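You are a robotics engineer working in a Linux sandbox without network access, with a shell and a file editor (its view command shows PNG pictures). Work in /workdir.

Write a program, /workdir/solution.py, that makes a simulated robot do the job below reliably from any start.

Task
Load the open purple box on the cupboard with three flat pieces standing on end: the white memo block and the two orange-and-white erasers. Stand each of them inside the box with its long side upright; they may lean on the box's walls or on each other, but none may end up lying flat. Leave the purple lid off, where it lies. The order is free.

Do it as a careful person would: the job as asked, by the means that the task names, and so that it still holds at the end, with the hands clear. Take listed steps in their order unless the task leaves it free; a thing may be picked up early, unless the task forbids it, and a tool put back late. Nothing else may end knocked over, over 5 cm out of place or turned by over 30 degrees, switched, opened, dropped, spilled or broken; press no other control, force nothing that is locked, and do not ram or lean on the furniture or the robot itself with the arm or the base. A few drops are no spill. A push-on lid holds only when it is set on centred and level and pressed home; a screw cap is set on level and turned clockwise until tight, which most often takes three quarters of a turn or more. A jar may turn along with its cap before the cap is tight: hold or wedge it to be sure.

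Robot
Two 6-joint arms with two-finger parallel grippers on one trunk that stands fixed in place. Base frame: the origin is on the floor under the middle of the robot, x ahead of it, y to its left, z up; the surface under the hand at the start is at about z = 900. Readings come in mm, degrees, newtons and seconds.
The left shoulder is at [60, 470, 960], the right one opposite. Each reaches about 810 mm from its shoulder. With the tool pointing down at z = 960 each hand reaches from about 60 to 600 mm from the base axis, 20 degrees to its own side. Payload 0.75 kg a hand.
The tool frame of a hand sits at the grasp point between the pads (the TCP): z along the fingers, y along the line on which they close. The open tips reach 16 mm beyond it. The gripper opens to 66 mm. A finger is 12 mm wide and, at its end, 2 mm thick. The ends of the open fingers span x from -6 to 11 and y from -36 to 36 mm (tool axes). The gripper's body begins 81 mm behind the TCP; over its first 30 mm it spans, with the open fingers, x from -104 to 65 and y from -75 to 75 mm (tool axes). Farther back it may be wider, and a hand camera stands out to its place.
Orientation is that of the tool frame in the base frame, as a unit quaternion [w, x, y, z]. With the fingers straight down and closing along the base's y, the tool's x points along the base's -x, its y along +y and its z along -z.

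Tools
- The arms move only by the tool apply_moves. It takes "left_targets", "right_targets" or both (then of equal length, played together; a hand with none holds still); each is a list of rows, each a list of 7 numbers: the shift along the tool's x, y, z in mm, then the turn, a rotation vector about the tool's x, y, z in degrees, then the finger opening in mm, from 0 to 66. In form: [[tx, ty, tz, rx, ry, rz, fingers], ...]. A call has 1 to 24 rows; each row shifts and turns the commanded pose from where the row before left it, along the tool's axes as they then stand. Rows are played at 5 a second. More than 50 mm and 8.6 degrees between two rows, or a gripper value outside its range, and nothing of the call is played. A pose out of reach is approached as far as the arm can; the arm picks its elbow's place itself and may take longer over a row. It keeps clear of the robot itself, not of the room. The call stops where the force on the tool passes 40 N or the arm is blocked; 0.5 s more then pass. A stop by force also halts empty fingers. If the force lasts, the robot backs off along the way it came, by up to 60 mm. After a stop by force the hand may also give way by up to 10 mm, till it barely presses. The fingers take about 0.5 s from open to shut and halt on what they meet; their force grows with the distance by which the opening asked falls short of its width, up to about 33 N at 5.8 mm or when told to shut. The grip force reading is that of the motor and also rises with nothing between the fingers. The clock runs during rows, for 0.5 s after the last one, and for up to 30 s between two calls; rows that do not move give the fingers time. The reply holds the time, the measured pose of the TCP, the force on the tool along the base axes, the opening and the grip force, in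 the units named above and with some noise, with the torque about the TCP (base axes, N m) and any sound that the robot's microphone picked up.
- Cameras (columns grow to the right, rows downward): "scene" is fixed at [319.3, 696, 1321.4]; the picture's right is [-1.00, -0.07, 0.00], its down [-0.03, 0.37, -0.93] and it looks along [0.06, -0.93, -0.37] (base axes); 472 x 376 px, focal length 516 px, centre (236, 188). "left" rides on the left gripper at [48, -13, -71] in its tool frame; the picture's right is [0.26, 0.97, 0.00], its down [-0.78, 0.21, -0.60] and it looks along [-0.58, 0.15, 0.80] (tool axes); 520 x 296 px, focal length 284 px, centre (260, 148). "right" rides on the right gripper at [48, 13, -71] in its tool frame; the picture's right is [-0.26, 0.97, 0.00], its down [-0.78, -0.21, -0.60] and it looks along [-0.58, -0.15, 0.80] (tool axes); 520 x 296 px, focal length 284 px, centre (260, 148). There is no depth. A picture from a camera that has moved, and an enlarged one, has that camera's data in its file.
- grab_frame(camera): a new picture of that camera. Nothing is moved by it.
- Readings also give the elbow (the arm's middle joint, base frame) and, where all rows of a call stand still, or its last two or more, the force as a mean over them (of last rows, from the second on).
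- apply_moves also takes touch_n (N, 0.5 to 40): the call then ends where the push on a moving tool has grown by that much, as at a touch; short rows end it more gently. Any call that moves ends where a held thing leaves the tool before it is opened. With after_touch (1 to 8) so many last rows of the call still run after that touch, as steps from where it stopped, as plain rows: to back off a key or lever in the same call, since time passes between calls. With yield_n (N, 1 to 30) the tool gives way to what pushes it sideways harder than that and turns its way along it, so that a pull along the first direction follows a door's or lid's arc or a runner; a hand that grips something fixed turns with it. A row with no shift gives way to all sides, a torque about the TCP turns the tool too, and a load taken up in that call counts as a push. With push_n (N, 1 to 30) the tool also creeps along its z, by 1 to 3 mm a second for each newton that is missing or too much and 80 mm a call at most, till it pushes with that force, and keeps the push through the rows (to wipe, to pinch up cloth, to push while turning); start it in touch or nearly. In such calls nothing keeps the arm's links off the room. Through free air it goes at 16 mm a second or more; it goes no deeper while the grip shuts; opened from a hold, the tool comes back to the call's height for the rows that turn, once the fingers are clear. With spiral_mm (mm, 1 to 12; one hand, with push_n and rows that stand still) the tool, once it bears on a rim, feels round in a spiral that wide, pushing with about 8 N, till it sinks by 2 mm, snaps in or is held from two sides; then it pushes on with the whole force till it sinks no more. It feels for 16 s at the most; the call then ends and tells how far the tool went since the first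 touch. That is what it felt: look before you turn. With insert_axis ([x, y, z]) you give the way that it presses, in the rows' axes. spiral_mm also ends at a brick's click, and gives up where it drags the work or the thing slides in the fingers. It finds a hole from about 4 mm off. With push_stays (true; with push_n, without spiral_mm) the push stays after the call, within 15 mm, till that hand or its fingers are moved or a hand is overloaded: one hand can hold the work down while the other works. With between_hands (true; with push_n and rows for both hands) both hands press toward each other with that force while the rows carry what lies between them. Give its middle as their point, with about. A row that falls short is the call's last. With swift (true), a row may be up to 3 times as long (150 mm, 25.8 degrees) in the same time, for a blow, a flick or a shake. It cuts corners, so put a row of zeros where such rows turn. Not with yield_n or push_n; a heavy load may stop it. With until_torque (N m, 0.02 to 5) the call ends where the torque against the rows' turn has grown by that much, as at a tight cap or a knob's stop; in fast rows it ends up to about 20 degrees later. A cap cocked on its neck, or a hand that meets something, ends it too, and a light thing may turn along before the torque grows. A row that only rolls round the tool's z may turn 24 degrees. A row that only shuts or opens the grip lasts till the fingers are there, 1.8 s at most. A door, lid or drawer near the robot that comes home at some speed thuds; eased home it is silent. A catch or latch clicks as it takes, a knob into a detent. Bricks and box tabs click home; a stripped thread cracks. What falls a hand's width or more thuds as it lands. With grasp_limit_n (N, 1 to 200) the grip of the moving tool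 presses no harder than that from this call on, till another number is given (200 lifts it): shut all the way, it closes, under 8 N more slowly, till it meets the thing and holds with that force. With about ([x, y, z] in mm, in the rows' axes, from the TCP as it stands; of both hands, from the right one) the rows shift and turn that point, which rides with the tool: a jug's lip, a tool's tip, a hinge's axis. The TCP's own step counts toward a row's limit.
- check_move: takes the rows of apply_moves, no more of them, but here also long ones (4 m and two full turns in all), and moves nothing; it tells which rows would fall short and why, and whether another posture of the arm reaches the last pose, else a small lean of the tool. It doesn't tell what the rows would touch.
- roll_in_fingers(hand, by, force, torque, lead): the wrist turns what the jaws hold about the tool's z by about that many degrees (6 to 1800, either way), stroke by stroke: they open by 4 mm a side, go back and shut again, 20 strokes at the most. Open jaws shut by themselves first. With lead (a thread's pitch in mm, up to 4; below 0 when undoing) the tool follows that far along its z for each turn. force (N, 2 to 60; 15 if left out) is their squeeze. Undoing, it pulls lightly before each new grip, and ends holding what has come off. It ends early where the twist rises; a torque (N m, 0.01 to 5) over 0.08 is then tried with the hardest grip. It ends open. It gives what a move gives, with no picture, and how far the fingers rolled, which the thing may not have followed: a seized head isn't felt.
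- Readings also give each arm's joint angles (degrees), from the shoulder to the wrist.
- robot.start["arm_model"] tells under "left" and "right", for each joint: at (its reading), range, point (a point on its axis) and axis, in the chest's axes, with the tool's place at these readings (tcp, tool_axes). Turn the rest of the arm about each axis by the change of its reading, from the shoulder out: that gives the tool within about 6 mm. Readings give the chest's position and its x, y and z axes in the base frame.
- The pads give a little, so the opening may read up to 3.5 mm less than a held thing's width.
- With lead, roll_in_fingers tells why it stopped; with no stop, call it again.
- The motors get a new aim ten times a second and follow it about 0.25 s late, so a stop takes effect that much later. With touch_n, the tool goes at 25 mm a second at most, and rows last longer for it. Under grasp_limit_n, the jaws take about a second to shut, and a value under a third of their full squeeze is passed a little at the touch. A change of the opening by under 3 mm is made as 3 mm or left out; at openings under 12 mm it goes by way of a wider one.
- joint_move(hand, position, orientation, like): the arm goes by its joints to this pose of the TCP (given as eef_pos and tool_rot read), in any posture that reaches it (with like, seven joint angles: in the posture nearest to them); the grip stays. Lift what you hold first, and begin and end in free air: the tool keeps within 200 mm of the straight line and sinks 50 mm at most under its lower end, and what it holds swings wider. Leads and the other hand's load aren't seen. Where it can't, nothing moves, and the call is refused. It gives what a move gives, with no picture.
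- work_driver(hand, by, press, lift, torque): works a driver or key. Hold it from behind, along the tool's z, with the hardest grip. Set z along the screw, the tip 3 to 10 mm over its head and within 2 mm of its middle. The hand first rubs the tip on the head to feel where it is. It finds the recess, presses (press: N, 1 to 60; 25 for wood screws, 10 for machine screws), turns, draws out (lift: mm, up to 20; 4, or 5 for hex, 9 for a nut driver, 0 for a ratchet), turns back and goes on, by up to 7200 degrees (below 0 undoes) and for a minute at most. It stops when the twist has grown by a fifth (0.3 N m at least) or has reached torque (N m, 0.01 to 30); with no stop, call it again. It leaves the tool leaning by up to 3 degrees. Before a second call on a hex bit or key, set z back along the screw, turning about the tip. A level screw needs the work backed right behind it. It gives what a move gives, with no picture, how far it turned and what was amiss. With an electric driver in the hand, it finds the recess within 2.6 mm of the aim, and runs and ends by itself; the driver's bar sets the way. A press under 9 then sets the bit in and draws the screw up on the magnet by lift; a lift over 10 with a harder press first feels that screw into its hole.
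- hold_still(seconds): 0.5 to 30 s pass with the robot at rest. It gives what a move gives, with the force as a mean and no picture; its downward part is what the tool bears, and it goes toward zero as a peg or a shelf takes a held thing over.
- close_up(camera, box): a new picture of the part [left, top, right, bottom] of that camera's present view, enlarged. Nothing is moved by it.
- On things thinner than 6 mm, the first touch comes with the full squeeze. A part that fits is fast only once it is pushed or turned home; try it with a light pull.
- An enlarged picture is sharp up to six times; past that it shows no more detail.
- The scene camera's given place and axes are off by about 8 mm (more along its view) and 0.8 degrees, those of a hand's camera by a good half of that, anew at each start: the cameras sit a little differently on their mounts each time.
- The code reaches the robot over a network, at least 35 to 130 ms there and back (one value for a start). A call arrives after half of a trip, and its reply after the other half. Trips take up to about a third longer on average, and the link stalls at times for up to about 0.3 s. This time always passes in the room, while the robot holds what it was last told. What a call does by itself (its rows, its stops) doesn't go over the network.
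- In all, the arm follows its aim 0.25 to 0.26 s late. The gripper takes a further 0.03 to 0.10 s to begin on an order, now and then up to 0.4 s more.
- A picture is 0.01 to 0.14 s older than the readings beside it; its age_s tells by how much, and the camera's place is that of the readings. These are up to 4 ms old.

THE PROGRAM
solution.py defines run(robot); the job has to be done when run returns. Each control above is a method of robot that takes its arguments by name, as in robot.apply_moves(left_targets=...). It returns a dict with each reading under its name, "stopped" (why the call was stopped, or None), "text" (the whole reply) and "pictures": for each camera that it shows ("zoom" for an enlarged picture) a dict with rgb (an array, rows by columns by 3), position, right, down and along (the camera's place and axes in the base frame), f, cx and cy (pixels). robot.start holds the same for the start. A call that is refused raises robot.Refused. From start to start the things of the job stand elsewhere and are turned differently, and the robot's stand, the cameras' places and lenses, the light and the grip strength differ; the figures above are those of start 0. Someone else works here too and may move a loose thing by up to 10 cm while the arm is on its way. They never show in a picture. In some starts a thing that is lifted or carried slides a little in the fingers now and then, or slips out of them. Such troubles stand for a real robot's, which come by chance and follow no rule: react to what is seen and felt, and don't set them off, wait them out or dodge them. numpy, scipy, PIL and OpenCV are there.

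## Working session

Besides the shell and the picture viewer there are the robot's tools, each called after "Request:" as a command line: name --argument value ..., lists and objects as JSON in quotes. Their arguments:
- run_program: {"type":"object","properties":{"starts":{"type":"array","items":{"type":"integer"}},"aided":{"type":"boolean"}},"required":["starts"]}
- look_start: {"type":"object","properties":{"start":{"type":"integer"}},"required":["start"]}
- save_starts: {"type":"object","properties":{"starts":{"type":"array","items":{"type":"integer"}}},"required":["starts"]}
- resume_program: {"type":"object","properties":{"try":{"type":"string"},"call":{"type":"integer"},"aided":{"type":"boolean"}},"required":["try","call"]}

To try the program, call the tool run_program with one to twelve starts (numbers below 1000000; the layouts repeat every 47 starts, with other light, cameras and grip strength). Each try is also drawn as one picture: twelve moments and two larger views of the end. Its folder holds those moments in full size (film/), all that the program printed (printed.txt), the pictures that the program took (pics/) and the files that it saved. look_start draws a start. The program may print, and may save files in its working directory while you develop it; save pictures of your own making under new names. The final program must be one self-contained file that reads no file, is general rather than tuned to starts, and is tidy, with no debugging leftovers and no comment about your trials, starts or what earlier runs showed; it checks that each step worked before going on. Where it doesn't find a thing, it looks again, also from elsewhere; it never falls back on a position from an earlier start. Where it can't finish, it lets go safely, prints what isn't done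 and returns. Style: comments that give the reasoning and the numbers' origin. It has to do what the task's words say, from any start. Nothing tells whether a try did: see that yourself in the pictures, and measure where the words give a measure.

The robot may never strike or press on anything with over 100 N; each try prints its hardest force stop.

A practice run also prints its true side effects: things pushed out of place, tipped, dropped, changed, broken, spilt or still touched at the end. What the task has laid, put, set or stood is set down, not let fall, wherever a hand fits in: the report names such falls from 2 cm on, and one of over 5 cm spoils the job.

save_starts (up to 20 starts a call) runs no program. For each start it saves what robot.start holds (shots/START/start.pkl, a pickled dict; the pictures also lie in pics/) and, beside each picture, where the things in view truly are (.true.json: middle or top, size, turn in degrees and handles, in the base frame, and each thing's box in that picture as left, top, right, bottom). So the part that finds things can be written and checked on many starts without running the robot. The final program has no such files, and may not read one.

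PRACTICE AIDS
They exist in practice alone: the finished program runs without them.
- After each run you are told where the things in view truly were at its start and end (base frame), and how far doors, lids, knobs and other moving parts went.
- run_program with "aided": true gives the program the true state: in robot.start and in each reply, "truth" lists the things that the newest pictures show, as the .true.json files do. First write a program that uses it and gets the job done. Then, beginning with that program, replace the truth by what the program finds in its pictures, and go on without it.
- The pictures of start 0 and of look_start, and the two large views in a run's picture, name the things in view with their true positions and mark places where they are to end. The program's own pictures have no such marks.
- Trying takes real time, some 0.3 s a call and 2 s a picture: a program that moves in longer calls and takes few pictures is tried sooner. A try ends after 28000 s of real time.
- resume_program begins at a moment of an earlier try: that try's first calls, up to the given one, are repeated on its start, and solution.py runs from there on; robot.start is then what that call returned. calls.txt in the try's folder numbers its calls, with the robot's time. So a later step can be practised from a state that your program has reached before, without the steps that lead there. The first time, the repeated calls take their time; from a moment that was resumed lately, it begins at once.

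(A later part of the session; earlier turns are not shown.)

View /workdir/pics/m1.png

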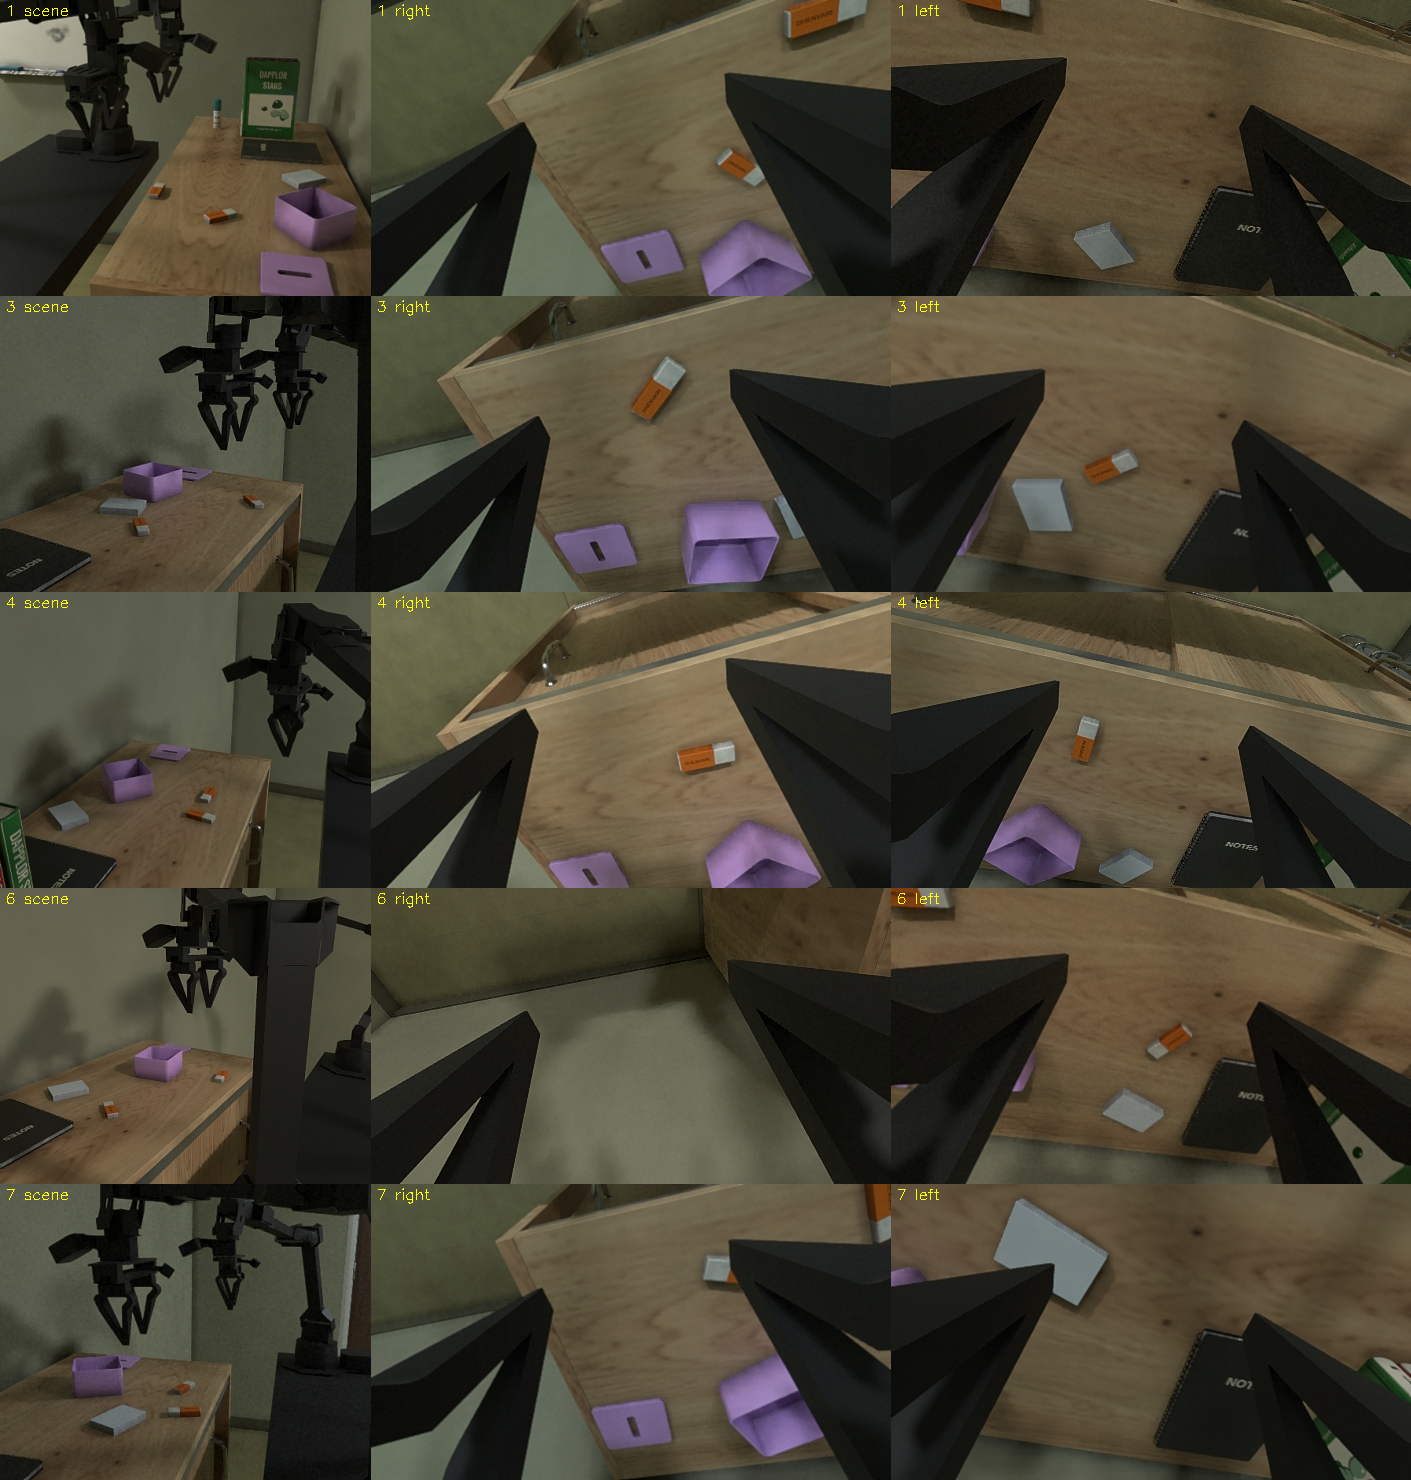

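View /workdir/pics/m2.png

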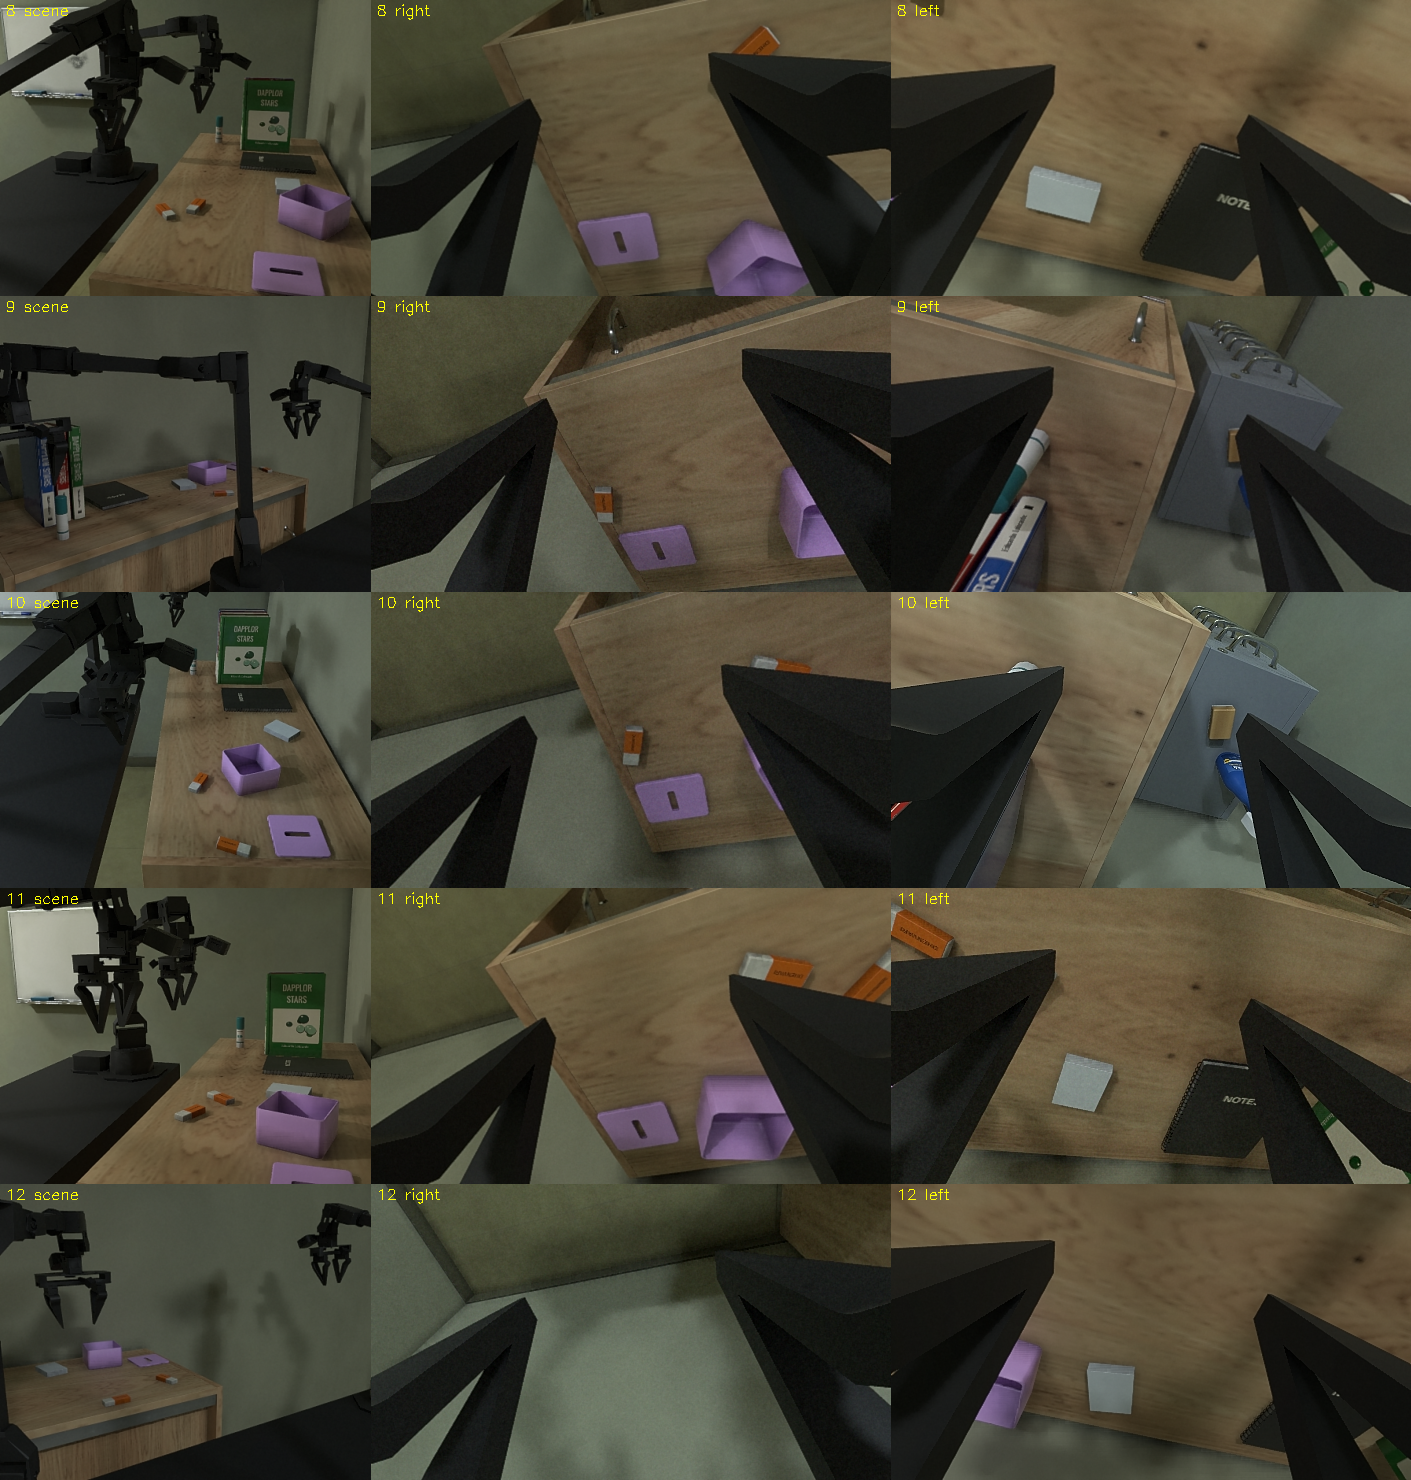

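View /workdir/pics/m3.png

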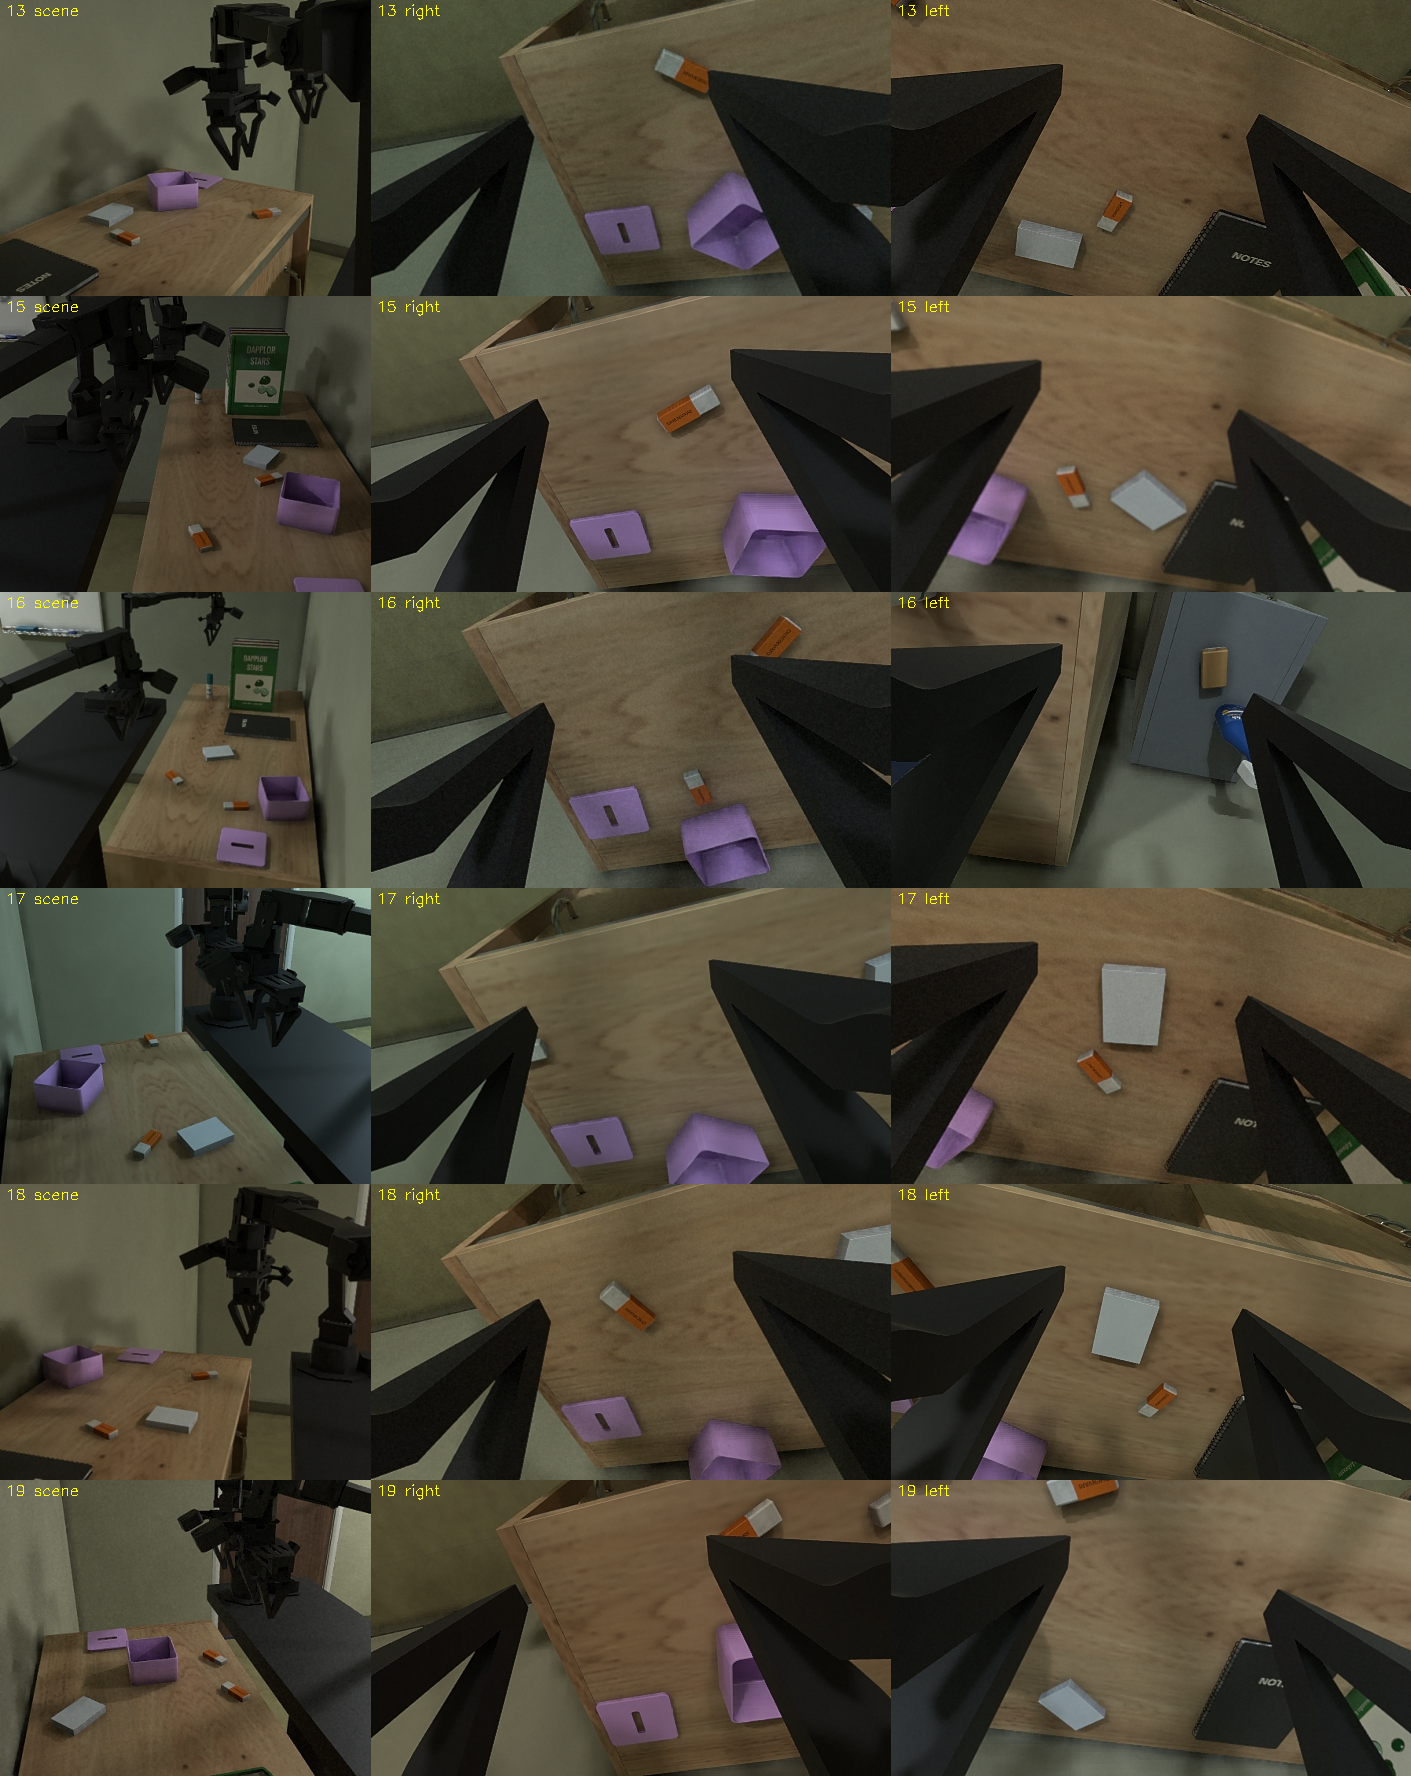

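```bash
cd /workdir && cat > chk.py <<'EOF'
import json,glob,os,pickle,numpy as np,itertools
from scipy.spatial.transform import Rotation as Ro
for s in sorted(int(x) for x in os.listdir('shots')):
    d=pickle.load(open(f'shots/{s}/start.pkl','rb'))
    for c in ['scene','left','right']:
        t=json.load(open(f'shots/{s}/pics/000_{c}.true.json'))
        p=d['pictures'][c]; R=np.array([p['right'],p['down'],p['along']])
        out=[]
        for th in t['things']:
            if 'box' not in th or th['name'] not in('eraser','memo block','slotted lid'): continue
            b=th['box']; H,W=p['rgb'].shape[:2]
            if b[0]<=0 or b[1]<=0 or b[2]>=W or b[3]>=H: continue
            P=np.array(list(itertools.product([-.5,.5],repeat=3)))*th['size']
            P=Ro.from_euler('z',th['yaw'],degrees=True).apply(P)+th['centre']
            q=(P-p['position'])@R.T; u=q[:,:2]/q[:,2:]*p['f']+[p['cx'],p['cy']]
            pb=np.r_[u.min(0),u.max(0)]
            out.append(th['name'][:4]+str(np.round(np.array(b)-pb).astype(int)))
        print(s,c,' '.join(out))
EOF
python3 chk.py
```

```text
0 scene memo[-1  7 -1  7] eras[ 0  7 -1  6] eras[-1  8 -1  7]
0 left memo[ 6 15 -2 15] eras[ 1 17  0 15]
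0 right memo[ -8  35 -52  15] eras[ -5  20 -10  18]
1 scene memo[-3 -5 -3 -5] eras[-3 -7 -4 -8] eras[-3 -5 -4 -8]
1 left memo[16  4 14  4]
1 right eras[-4  5 -7  0] slot[ 6 13  6 13]
3 scene memo[ 5 -7  3 -8] eras[  5  -8   4 -10] eras[ 3 -7  2 -8] slot[24 -5  1 -7]
3 left memo[-6  2 -8  2] eras[-4  6 -4  3]
3 right memo[-17  21 -52   5] eras[-11  15 -15   9] slot[ -9  12 -12   8]
4 scene memo[-1 -4 -1 -4] eras[ 2 -2  1 -4] eras[ 2 -3  3 -3] slot[ 3 -3  1 -5]
4 left memo[13  7 12  7] eras[12 12 10  8]
4 right eras[ 3 10  2 10]
6 scene memo[ 2  0  1 -1] eras[ 2  0  1 -2] eras[ 0  0  0 -1]
6 left memo[9 2 9 1] eras[ 8  0  6 -1]
6 right 
7 scene memo[10 -6  9 -7] eras[ 9 -5  8 -6] eras[ 9 -3  8 -5] slot[26 -3  7 -5]
7 left memo[ 4 15  3 12]
7 right eras[ -5   5 -45   4] slot[ -7   5 -11   0]
8 scene memo[-7 -7 -8 -9] eras[-6 -7 -7 -9] eras[-6 -8 -8 -9]
8 left memo[-9  2 -6  7]
8 right eras[  8  16 -24 -32] slot[-16   6 -21   3]
9 scene memo[-1 -2 -1 -2] eras[-1 -2  0 -2] eras[-1 -2 -2 -2] slot[  7  -2 -21  -3]
9 left 
9 right eras[20 -6 20 -7] slot[23 -3 21 -6]
10 scene memo[-3 -2 -4 -3] eras[-1 -4 -2 -6] eras[-2 -7 -4 -9] slot[ -3  -6  -8 -10]
10 left 
10 right eras[  8 -13   7 -27] eras[  3 -10   2 -11] slot[  4  -8   3 -13]
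11 scene memo[ -4  -2  -4 -10] eras[-2  0 -4 -1] eras[-3  0 -4 -1]
11 left memo[ 2 -7  0 -8]
11 right eras[ 14  -7  15 -11] slot[21 -1 18 -6]
12 scene memo[-2 -5 -2 -6] eras[-1 -6 -2 -7] eras[-2 -5 -3 -6] slot[-2 -4 -4 -7]
12 left memo[  8 -11   8 -10]
12 right 
13 scene memo[-2  1 -1  1] eras[-3  2 -3  1] eras[0 4 0 3] slot[20  3 -1  1]
13 left memo[-17  10 -13  18] eras[-10  19  -8  18]
13 right memo[ 57  16   4 -12] eras[10  5  0  4] slot[ 2  8 -2  4]
15 scene memo[-2 -7 -1 -7] eras[-1 -5 -2 -6] eras[-5 -5 -6 -7]
15 left memo[ -9   2 -10   2] eras[-10   0 -11  -1]
15 right eras[ 0 -3 -3 -5] slot[-2 -1 -6 -5]
16 scene memo[ 6 -4  6 -5] eras[ 7 -4  6 -5] eras[ 6 -5  6 -6] slot[ 8 -5  6 -9]
16 left 
16 right eras[ 11   5  -4 -24] eras[-1  2 -3  0] slot[ 0  3 -3  0]
17 scene memo[5 6 5 6] eras[5 6 4 4] eras[6 4 5 2] slot[ 6  3  4 -7]
17 left memo[1 3 2 6] eras[-2  4 -3  3]
17 right eras[ 29  11 -14   0] slot[-13  14 -15  10]
18 scene memo[-7 -1 -6  0] eras[-5  0 -8 -1] eras[-5  1 -6  0] slot[-4  1 -6 -1]
18 left memo[16 11 13  7] eras[16  6 13  4]
18 right eras[  7 -11   5 -13] slot[ 10 -10   6 -16]
19 scene memo[15 -4 13 -5] eras[12  0 10 -3] eras[12 -1 10 -3] slot[13  0 11 -5]
19 left memo[10 10 10 11]
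19 right eras[  3  10 -15 -24] slot[ -8   8 -11   5]
```

```bash
cd /workdir && cat > solution.py <<'EOF'
import time, os, pickle, numpy as np
def brief(r):
    print(r['text']); print('keys', list(r.keys())); print('pics', {k:{kk:(vv if kk!='rgb' else vv.shape) for kk,vv in v.items()} for k,v in r['pictures'].items()})
def run(robot):
    print(os.getcwd(), os.cpu_count(), [a for a in dir(robot) if not a.startswith('_')])
    print(robot.start.get('truth'))
    t=time.time()
    r=robot.apply_moves(left_targets=[[-20,0,10,0,0,0,66]]*3); print('dt',time.time()-t); brief(r); t=time.time()
    r=robot.grab_frame(camera='left'); print('dt',time.time()-t); brief(r); t=time.time()
    r=robot.close_up(camera='scene',box=[190,0,400,220]); print('dt',time.time()-t); brief(r); t=time.time()
    r=robot.close_up(camera='left',box=[130,40,210,120]); print('dt',time.time()-t); brief(r); t=time.time()
    r=robot.hold_still(seconds=0.5); print('dt',time.time()-t); brief(r); t=time.time()
    r=robot.check_move(left_targets=[[-400,0,10,0,0,0,66]]); print('dt',time.time()-t); brief(r); t=time.time()
    r=robot.apply_moves(left_targets=[[0,0,0,0,0,0,0]]*3); print('dt',time.time()-t); brief(r); t=time.time()
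    r=robot.grab_frame(camera='left')
    r=robot.apply_moves(left_targets=[[0,0,0,0,0,0,22]]*3); print('dt',time.time()-t); print(r['text']); t=time.time()
    r=robot.grab_frame(camera='left')
    r=robot.joint_move(hand='left',position=[400,150,1050],orientation=[0,0,1,0]); print('dt',time.time()-t); brief(r); t=time.time()
    pickle.dump(r,open('test.pkl','wb'))
EOF
```

```text
(no output)
```

Request:
run_program --starts '[0]' --aided true

```text
start 0: the program ran to its end; ended at 7 s after 11 calls; force stops 0; side effects: none; picture: runs/002_start0/film.png
truly, at the start (base frame, mm): memo block middle [479.0, 24.0, 907.0], turned 42.0 degrees; eraser middle [353.0, 144.0, 906.0], turned 24.0 degrees; eraser middle [429.0, -72.0, 906.0], turned 106.0 degrees; slot box middle [540.0, -116.0, 929.0], turned 82.0 degrees; slotted lid middle [580.0, -240.0, 904.0], turned 0.0 degrees; notebook middle [580.0, 330.0, 906.0], turned 90.0 degrees
truly, at the end (base frame, mm): memo block middle [479.0, 24.0, 907.0], turned 42.0 degrees; eraser middle [353.0, 144.0, 906.0], turned 24.0 degrees; eraser middle [429.0, -72.0, 906.0], turned 106.0 degrees; notebook middle [580.0, 330.0, 906.0], turned 90.0 degrees; slot box middle [540.0, -116.0, 929.0], turned 82.0 degrees; book middle [543.0, 476.0, 1017.0], turned -90.0 degrees; slotted lid middle [580.0, -240.0, 904.0], turned 0.0 degrees
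hest position: [-0.1, -0.1, 959.9]
chest axes: [[1.0, 0.0, 0.0], [0.0, 1.0, 0.0], [0.0, 0.0, 1.0]]
keys ['stopped', 'text', 'time_s', 'left_eef_pos', 'left_tool_rot', 'left_ft_force', 'left_mean force', 'left_moment', 'left_opening', 'left_finger_force', 'left_joint angles', 'left_elbow', 'right_eef_pos', 'right_tool_rot', 'right_ft_force', 'right_mean force', 'right_moment', 'right_opening', 'right_finger_force', 'right_joint angles', 'right_elbow', "left joints allow a turn about the tool's z of", 'chest position', 'chest axes', 'truth', 'pictures']
pics {}
dt 1.1280686855316162
time_s: 5.8
left_eef_pos: [331.2, 98.3, 1061.9]
left_tool_rot: [-0.004, 0.0, 1.0, 0.004]
left_ft_force: [-5.4, 6.6, -2.3]
left_mean force: [-5.37, 6.73, -2.14]
left_moment: [0.28, 0.14, 0.03]
left_opening: 22.0
left_finger_force: 0.1
left_joint angles: [53.9, 21.6, 0.0, 59.9, 0.1, 99.2, 53.9]
left_elbow: [158.0, 336.1, 1216.9]
right_eef_pos: [273.3, -99.1, 1089.9]
right_tool_rot: [-0.002, -0.001, 1.0, -0.005]
right_ft_force: [0.6, 0.9, 0.2]
right_mean force: [0.21, 0.65, 0.37]
right_moment: [0.04, -0.09, -0.03]
right_opening: 66.1
right_finger_force: 0.1
right_joint angles: [60.1, 15.0, 0.0, 64.4, -0.1, 101.3, 60.0]
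right_elbow: [127.0, -353.1, 1233.9]
left joints allow a turn about the tool's z of: [220.0, -120.0]
chest position: [-0.1, -0.1, 959.9]
chest axes: [[1.0, 0.0, 0.0], [0.0, 1.0, 0.0], [0.0, 0.0, 1.0]]
dt 1.1279292106628418
time_s: 6.9
left_eef_pos: [397.6, 149.1, 1047.1]
left_tool_rot: [-0.006, 0.0, 1.0, 0.004]
left_ft_force: [-1.5, 1.6, 3.7]
left_moment: [0.17, 0.34, 0.02]
left_opening: 22.0
left_finger_force: 0.1
left_joint angles: [43.5, 22.7, 0.0, 61.0, 0.1, 97.2, 43.5]
left_elbow: [184.3, 353.0, 1214.1]
right_eef_pos: [273.2, -99.1, 1089.8]
right_tool_rot: [-0.002, -0.001, 1.0, -0.005]
right_ft_force: [1.2, 0.7, -0.4]
right_moment: [0.05, -0.08, -0.02]
right_opening: 66.1
right_finger_force: 0.1
right_joint angles: [60.1, 15.0, 0.0, 64.4, -0.1, 101.3, 60.0]
right_elbow: [127.0, -353.1, 1233.9]
chest position: [-0.1, -0.1, 959.9]
chest axes: [[1.0, 0.0, 0.0], [0.0, 1.0, 0.0], [0.0, 0.0, 1.0]]
keys ['stopped', 'text', 'time_s', 'left_eef_pos', 'left_tool_rot', 'left_ft_force', 'left_moment', 'left_opening', 'left_finger_force', 'left_joint angles', 'left_elbow', 'right_eef_pos', 'right_tool_rot', 'right_ft_force', 'right_moment', 'right_opening', 'right_finger_force', 'right_joint angles', 'right_elbow', 'chest position', 'chest axes', 'truth', 'pictures']
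pics {}
```

```bash
cd /workdir && ls -R runs/002_start0 && cat runs/002_start0/calls.txt && cut -c1-600 runs/002_start0/printed.txt | grep -v "^right_\|^chest" | head -150
```

```text
runs/002_start0:
calls.txt
film
film.png
pics
printed.txt
solution.py
test.pkl

runs/002_start0/film:
00_0s.png
01_0s.png
02_0s.png
03_6s.png
04_6s.png
05_6s.png
06_6s.png
07_6s.png
08_6s.png
09_7s.png
10_7s.png
11_7s.png

runs/002_start0/pics:
000_left.json
000_left.png
000_right.json
000_right.png
000_scene.json
000_scene.png
002_left.json
002_left.png
003_zoom.json
003_zoom.png
004_zoom.json
004_zoom.png
008_left.json
008_left.png
011_left.json
011_left.png
1 1.2 s apply_moves
2 1.3 s grab_frame
3 1.4 s close_up
4 1.5 s close_up
5 2.6 s hold_still
6 2.7 s check_move
7 4.3 s apply_moves
8 4.4 s grab_frame
9 5.8 s apply_moves
10 5.9 s grab_frame
11 6.9 s joint_move
/workdir/runs/002_start0 2 ['Refused', 'start']
[{'name': 'memo block', 'centre': [479.0, 24.0, 907.0], 'size': [58.0, 82.0, 14.0], 'yaw': 42.0, 'tilt': 0, 'foot_top_z': [900.0, 914.0]}, {'name': 'eraser', 'centre': [353.0, 144.0, 906.0], 'size': [62.0, 22.0, 12.0], 'yaw': 24.0, 'tilt': 0, 'foot_top_z': [900.0, 912.0]}, {'name': 'eraser', 'centre': [429.0, -72.0, 906.0], 'size': [62.0, 22.0, 12.0], 'yaw': 106.0, 'tilt': 0, 'foot_top_z': [900.0, 912.0]}, {'name': 'slot box', 'centre': [540.0, -116.0, 929.0], 'size': [100.0, 102.0, 59.0], 'yaw': 82.0, 'tilt': 0, 'foot_top_z': [900.0, 959.0]}, {'name': 'slotted lid', 'centre': [580.0, -240.0, 
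dt 1.0608208179473877
time_s: 1.2
left_eef_pos: [329.3, 99.3, 1062.1]
left_tool_rot: [-0.005, 0.0, 1.0, 0.007]
left_ft_force: [-10.5, 14.2, -6.9]
left_moment: [0.37, 0.25, 0.03]
left_opening: 66.1
left_finger_force: 0.1
left_joint angles: [54.0, 21.4, 0.0, 60.2, 0.1, 99.4, 53.9]
left_elbow: [157.0, 337.0, 1217.9]
left joints allow a turn about the tool's z of: [220.0, -120.0]
keys ['stopped', 'text', 'time_s', 'left_eef_pos', 'left_tool_rot', 'left_ft_force', 'left_moment', 'left_opening', 'left_finger_force', 'left_joint angles', 'left_elbow', 'right_eef_pos', 'right_tool_rot', 'right_ft_force', 'right_moment', 'right_opening', 'right_finger_force', 'right_joint angles', 'right_elbow', "left joints allow a turn about the tool's z of", 'chest position', 'chest axes', 'truth', 'pictures']
pics {}
dt 0.42479968070983887
taken
keys ['stopped', 'text', 'taken', 'truth', 'pictures']
pics {'left': {'position': array([ 282.3,   85.8, 1134. ]), 'right': array([-0.2561,  0.9665,  0.0148]), 'down': array([0.7815, 0.1979, 0.5917]), 'along': array([ 0.5689,  0.1632, -0.8061]), 'f': 283.8, 'cx': 260.0, 'cy': 148.0, 'age_s': 0.047, 'rgb': (296, 520, 3)}}
dt 0.38395118713378906
1.71 times; it has an f, cx and cy of its own
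keys ['stopped', 'text', '1.71 times; it has an f, cx and cy of its own', 'truth', 'pictures']
pics {'zoom': {'position': array([ 319.3,  696. , 1321.4]), 'right': array([-0.9976, -0.0692,  0.    ]), 'down': array([-0.0257,  0.3698, -0.9288]), 'along': array([ 0.0643, -0.9265, -0.3707]), 'f': 882.8, 'cx': 135.2, 'cy': 321.3, 'age_s': 0.036, 'rgb': (376, 472, 3)}}
dt 0.29024386405944824
3.70 times; it has an f, cx and cy of its own
keys ['stopped', 'text', '3.70 times; it has an f, cx and cy of its own', 'truth', 'pictures']
pics {'zoom': {'position': array([ 282.4,   85.7, 1134. ]), 'right': array([-0.256 ,  0.9665,  0.0138]), 'down': array([0.7811, 0.1984, 0.5921]), 'along': array([ 0.5694,  0.1624, -0.8058]), 'f': 1050.2, 'cx': 593.0, 'cy': 399.6, 'age_s': 0.033, 'rgb': (296, 520, 3)}}
dt 0.7054522037506104
time_s: 2.6
left_eef_pos: [329.8, 98.9, 1061.9]
left_tool_rot: [-0.004, 0.0, 1.0, 0.005]
left_ft_force: [-7.5, 9.2, -3.5]
left_mean force: [-7.95, 9.89, -3.67]
left_moment: [0.35, 0.23, 0.05]
left_opening: 66.1
left_finger_force: 0.0
left_joint angles: [53.9, 21.4, 0.0, 60.1, 0.1, 99.3, 53.9]
left_elbow: [157.0, 337.0, 1217.9]
keys ['stopped', 'text', 'time_s', 'left_eef_pos', 'left_tool_rot', 'left_ft_force', 'left_mean force', 'left_moment', 'left_opening', 'left_finger_force', 'left_joint angles', 'left_elbow', 'right_eef_pos', 'right_tool_rot', 'right_ft_force', 'right_mean force', 'right_moment', 'right_opening', 'right_finger_force', 'right_joint angles', 'right_elbow', 'chest position', 'chest axes', 'truth', 'pictures']
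pics {}
dt 0.20089387893676758
left hand would fall short: row 1 (row 1: the arm is stretched; short by 304.0 mm and 0.0 degrees; no clear posture reaches the last pose from here)
keys ['stopped', 'text', 'left hand would fall short', 'truth', 'pictures']
pics {}
dt 1.0189578533172607
time_s: 4.3
left_eef_pos: [331.1, 98.4, 1061.9]
left_tool_rot: [-0.004, 0.0, 1.0, 0.004]
left_ft_force: [-5.7, 7.7, -3.6]
left_mean force: [-8.73, 10.96, -5.2]
left_moment: [0.16, 0.04, 0.03]
left_opening: 0.0
left_finger_force: 25.6
left_joint angles: [53.9, 21.6, 0.0, 59.9, 0.1, 99.3, 53.9]
left_elbow: [158.0, 336.1, 1216.9]
left joints allow a turn about the tool's z of: [220.0, -120.0]
keys ['stopped', 'text', 'time_s', 'left_eef_pos', 'left_tool_rot', 'left_ft_force', 'left_mean force', 'left_moment', 'left_opening', 'left_finger_force', 'left_joint angles', 'left_elbow', 'right_eef_pos', 'right_tool_rot', 'right_ft_force', 'right_mean force', 'right_moment', 'right_opening', 'right_finger_force', 'right_joint angles', 'right_elbow', "left joints allow a turn about the tool's z of", 'chest position', 'chest axes', 'truth', 'pictures']
pics {}
dt 1.1280686855316162
time_s: 5.8
left_eef_pos: [331.2, 98.3, 1061.9]
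left_tool_rot: [-0.004, 0.0, 1.0, 0.004]
left_ft_force: [-5.4, 6.6, -2.3]
left_mean force: [-5.37, 6.73, -2.14]
left_moment: [0.28, 0.14, 0.03]
left_opening: 22.0
left_finger_force: 0.1
left_joint angles: [53.9, 21.6, 0.0, 59.9, 0.1, 99.2, 53.9]
left_elbow: [158.0, 336.1, 1216.9]
left joints allow a turn about the tool's z of: [220.0, -120.0]
dt 1.1279292106628418
time_s: 6.9
left_eef_pos: [397.6, 149.1, 1047.1]
left_tool_rot: [-0.006, 0.0, 1.0, 0.004]
left_ft_force: [-1.5, 1.6, 3.7]
left_moment: [0.17, 0.34, 0.02]
left_opening: 22.0
left_finger_force: 0.1
left_joint angles: [43.5, 22.7, 0.0, 61.0, 0.1, 97.2, 43.5]
left_elbow: [184.3, 353.0, 1214.1]
keys ['stopped', 'text', 'time_s', 'left_eef_pos', 'left_tool_rot', 'left_ft_force', 'left_moment', 'left_opening', 'left_finger_force', 'left_joint angles', 'left_elbow', 'right_eef_pos', 'right_tool_rot', 'right_ft_force', 'right_moment', 'right_opening', 'right_finger_force', 'right_joint angles', 'right_elbow', 'chest position', 'chest axes', 'truth', 'pictures']
pics {}
```

View /workdir/runs/002_start0/film.png

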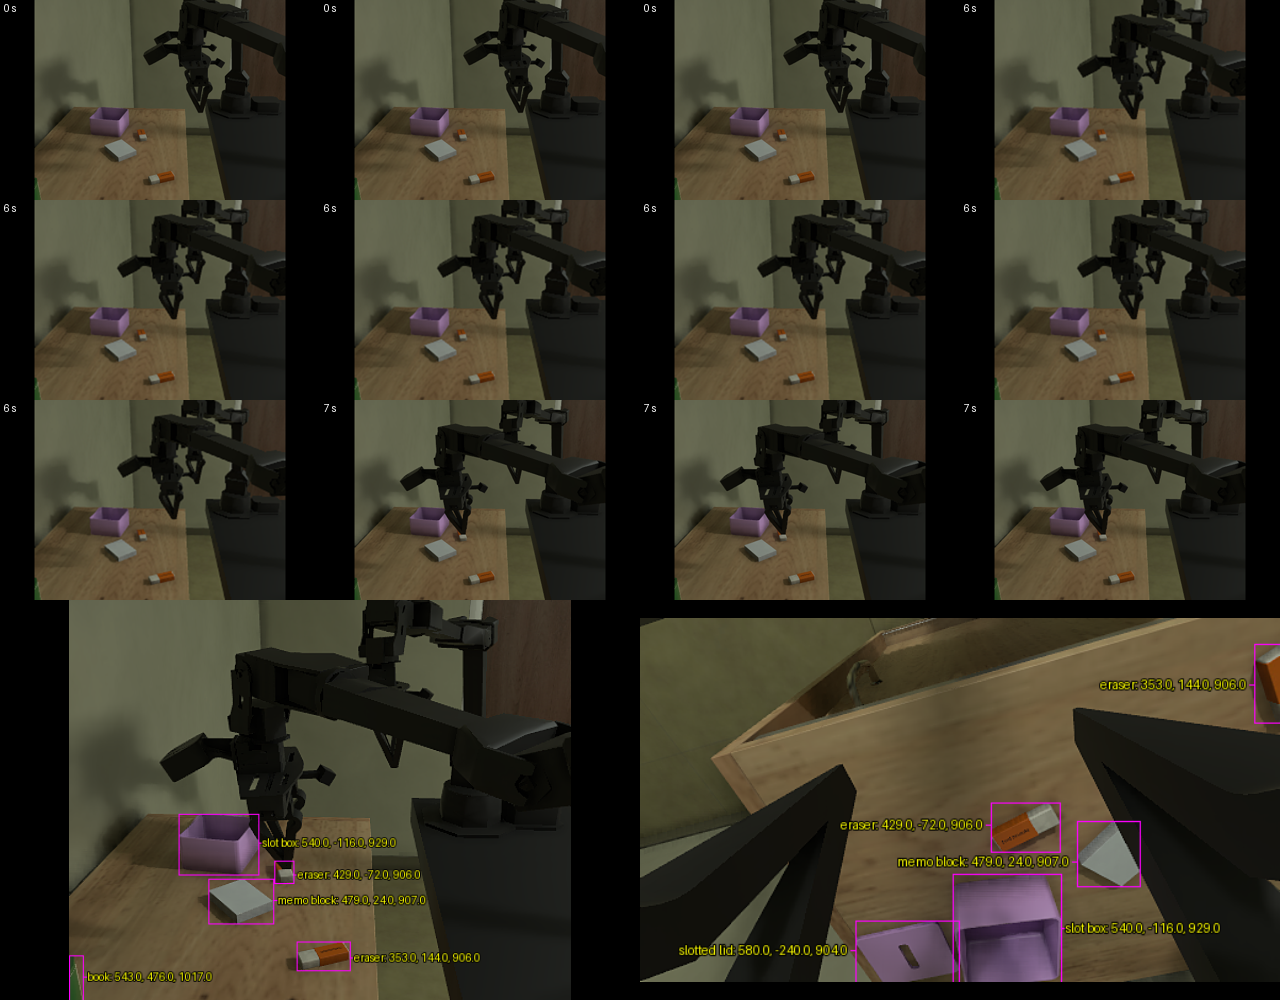

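```bash
cd /workdir && cat > tile.py <<'EOF'
import sys,cv2,numpy as np,os
# tile.py out.png ncols files...
out=sys.argv[1]; n=int(sys.argv[2]); fs=sys.argv[3:]
g=float(os.environ.get('G',1)); sc=float(os.environ.get('S',1))
ims=[cv2.imread(f) for f in fs]
ims=[cv2.resize((255*(i/255.)**g).astype(np.uint8),None,fx=sc,fy=sc,interpolation=cv2.INTER_AREA if sc<1 else cv2.INTER_CUBIC) for i in ims]
H=max(i.shape[0] for i in ims);W=max(i.shape[1] for i in ims)
c=np.zeros((H*((len(ims)+n-1)//n),W*n,3),np.uint8)
for k,(i,f) in enumerate(zip(ims,fs)):
    y,x=k//n*H,k%n*W; c[y:y+i.shape[0],x:x+i.shape[1]]=i
    cv2.putText(c,os.path.basename(f)[:-4],(x+4,y+14),0,.45,(0,255,255),1)
cv2.imwrite(out,c)
EOF
G=0.6 python3 tile.py pics/t.png 2 runs/002_start0/pics/0{02_left,03_zoom,04_zoom,08_left,11_left}.png
```

```text
(no output)
```

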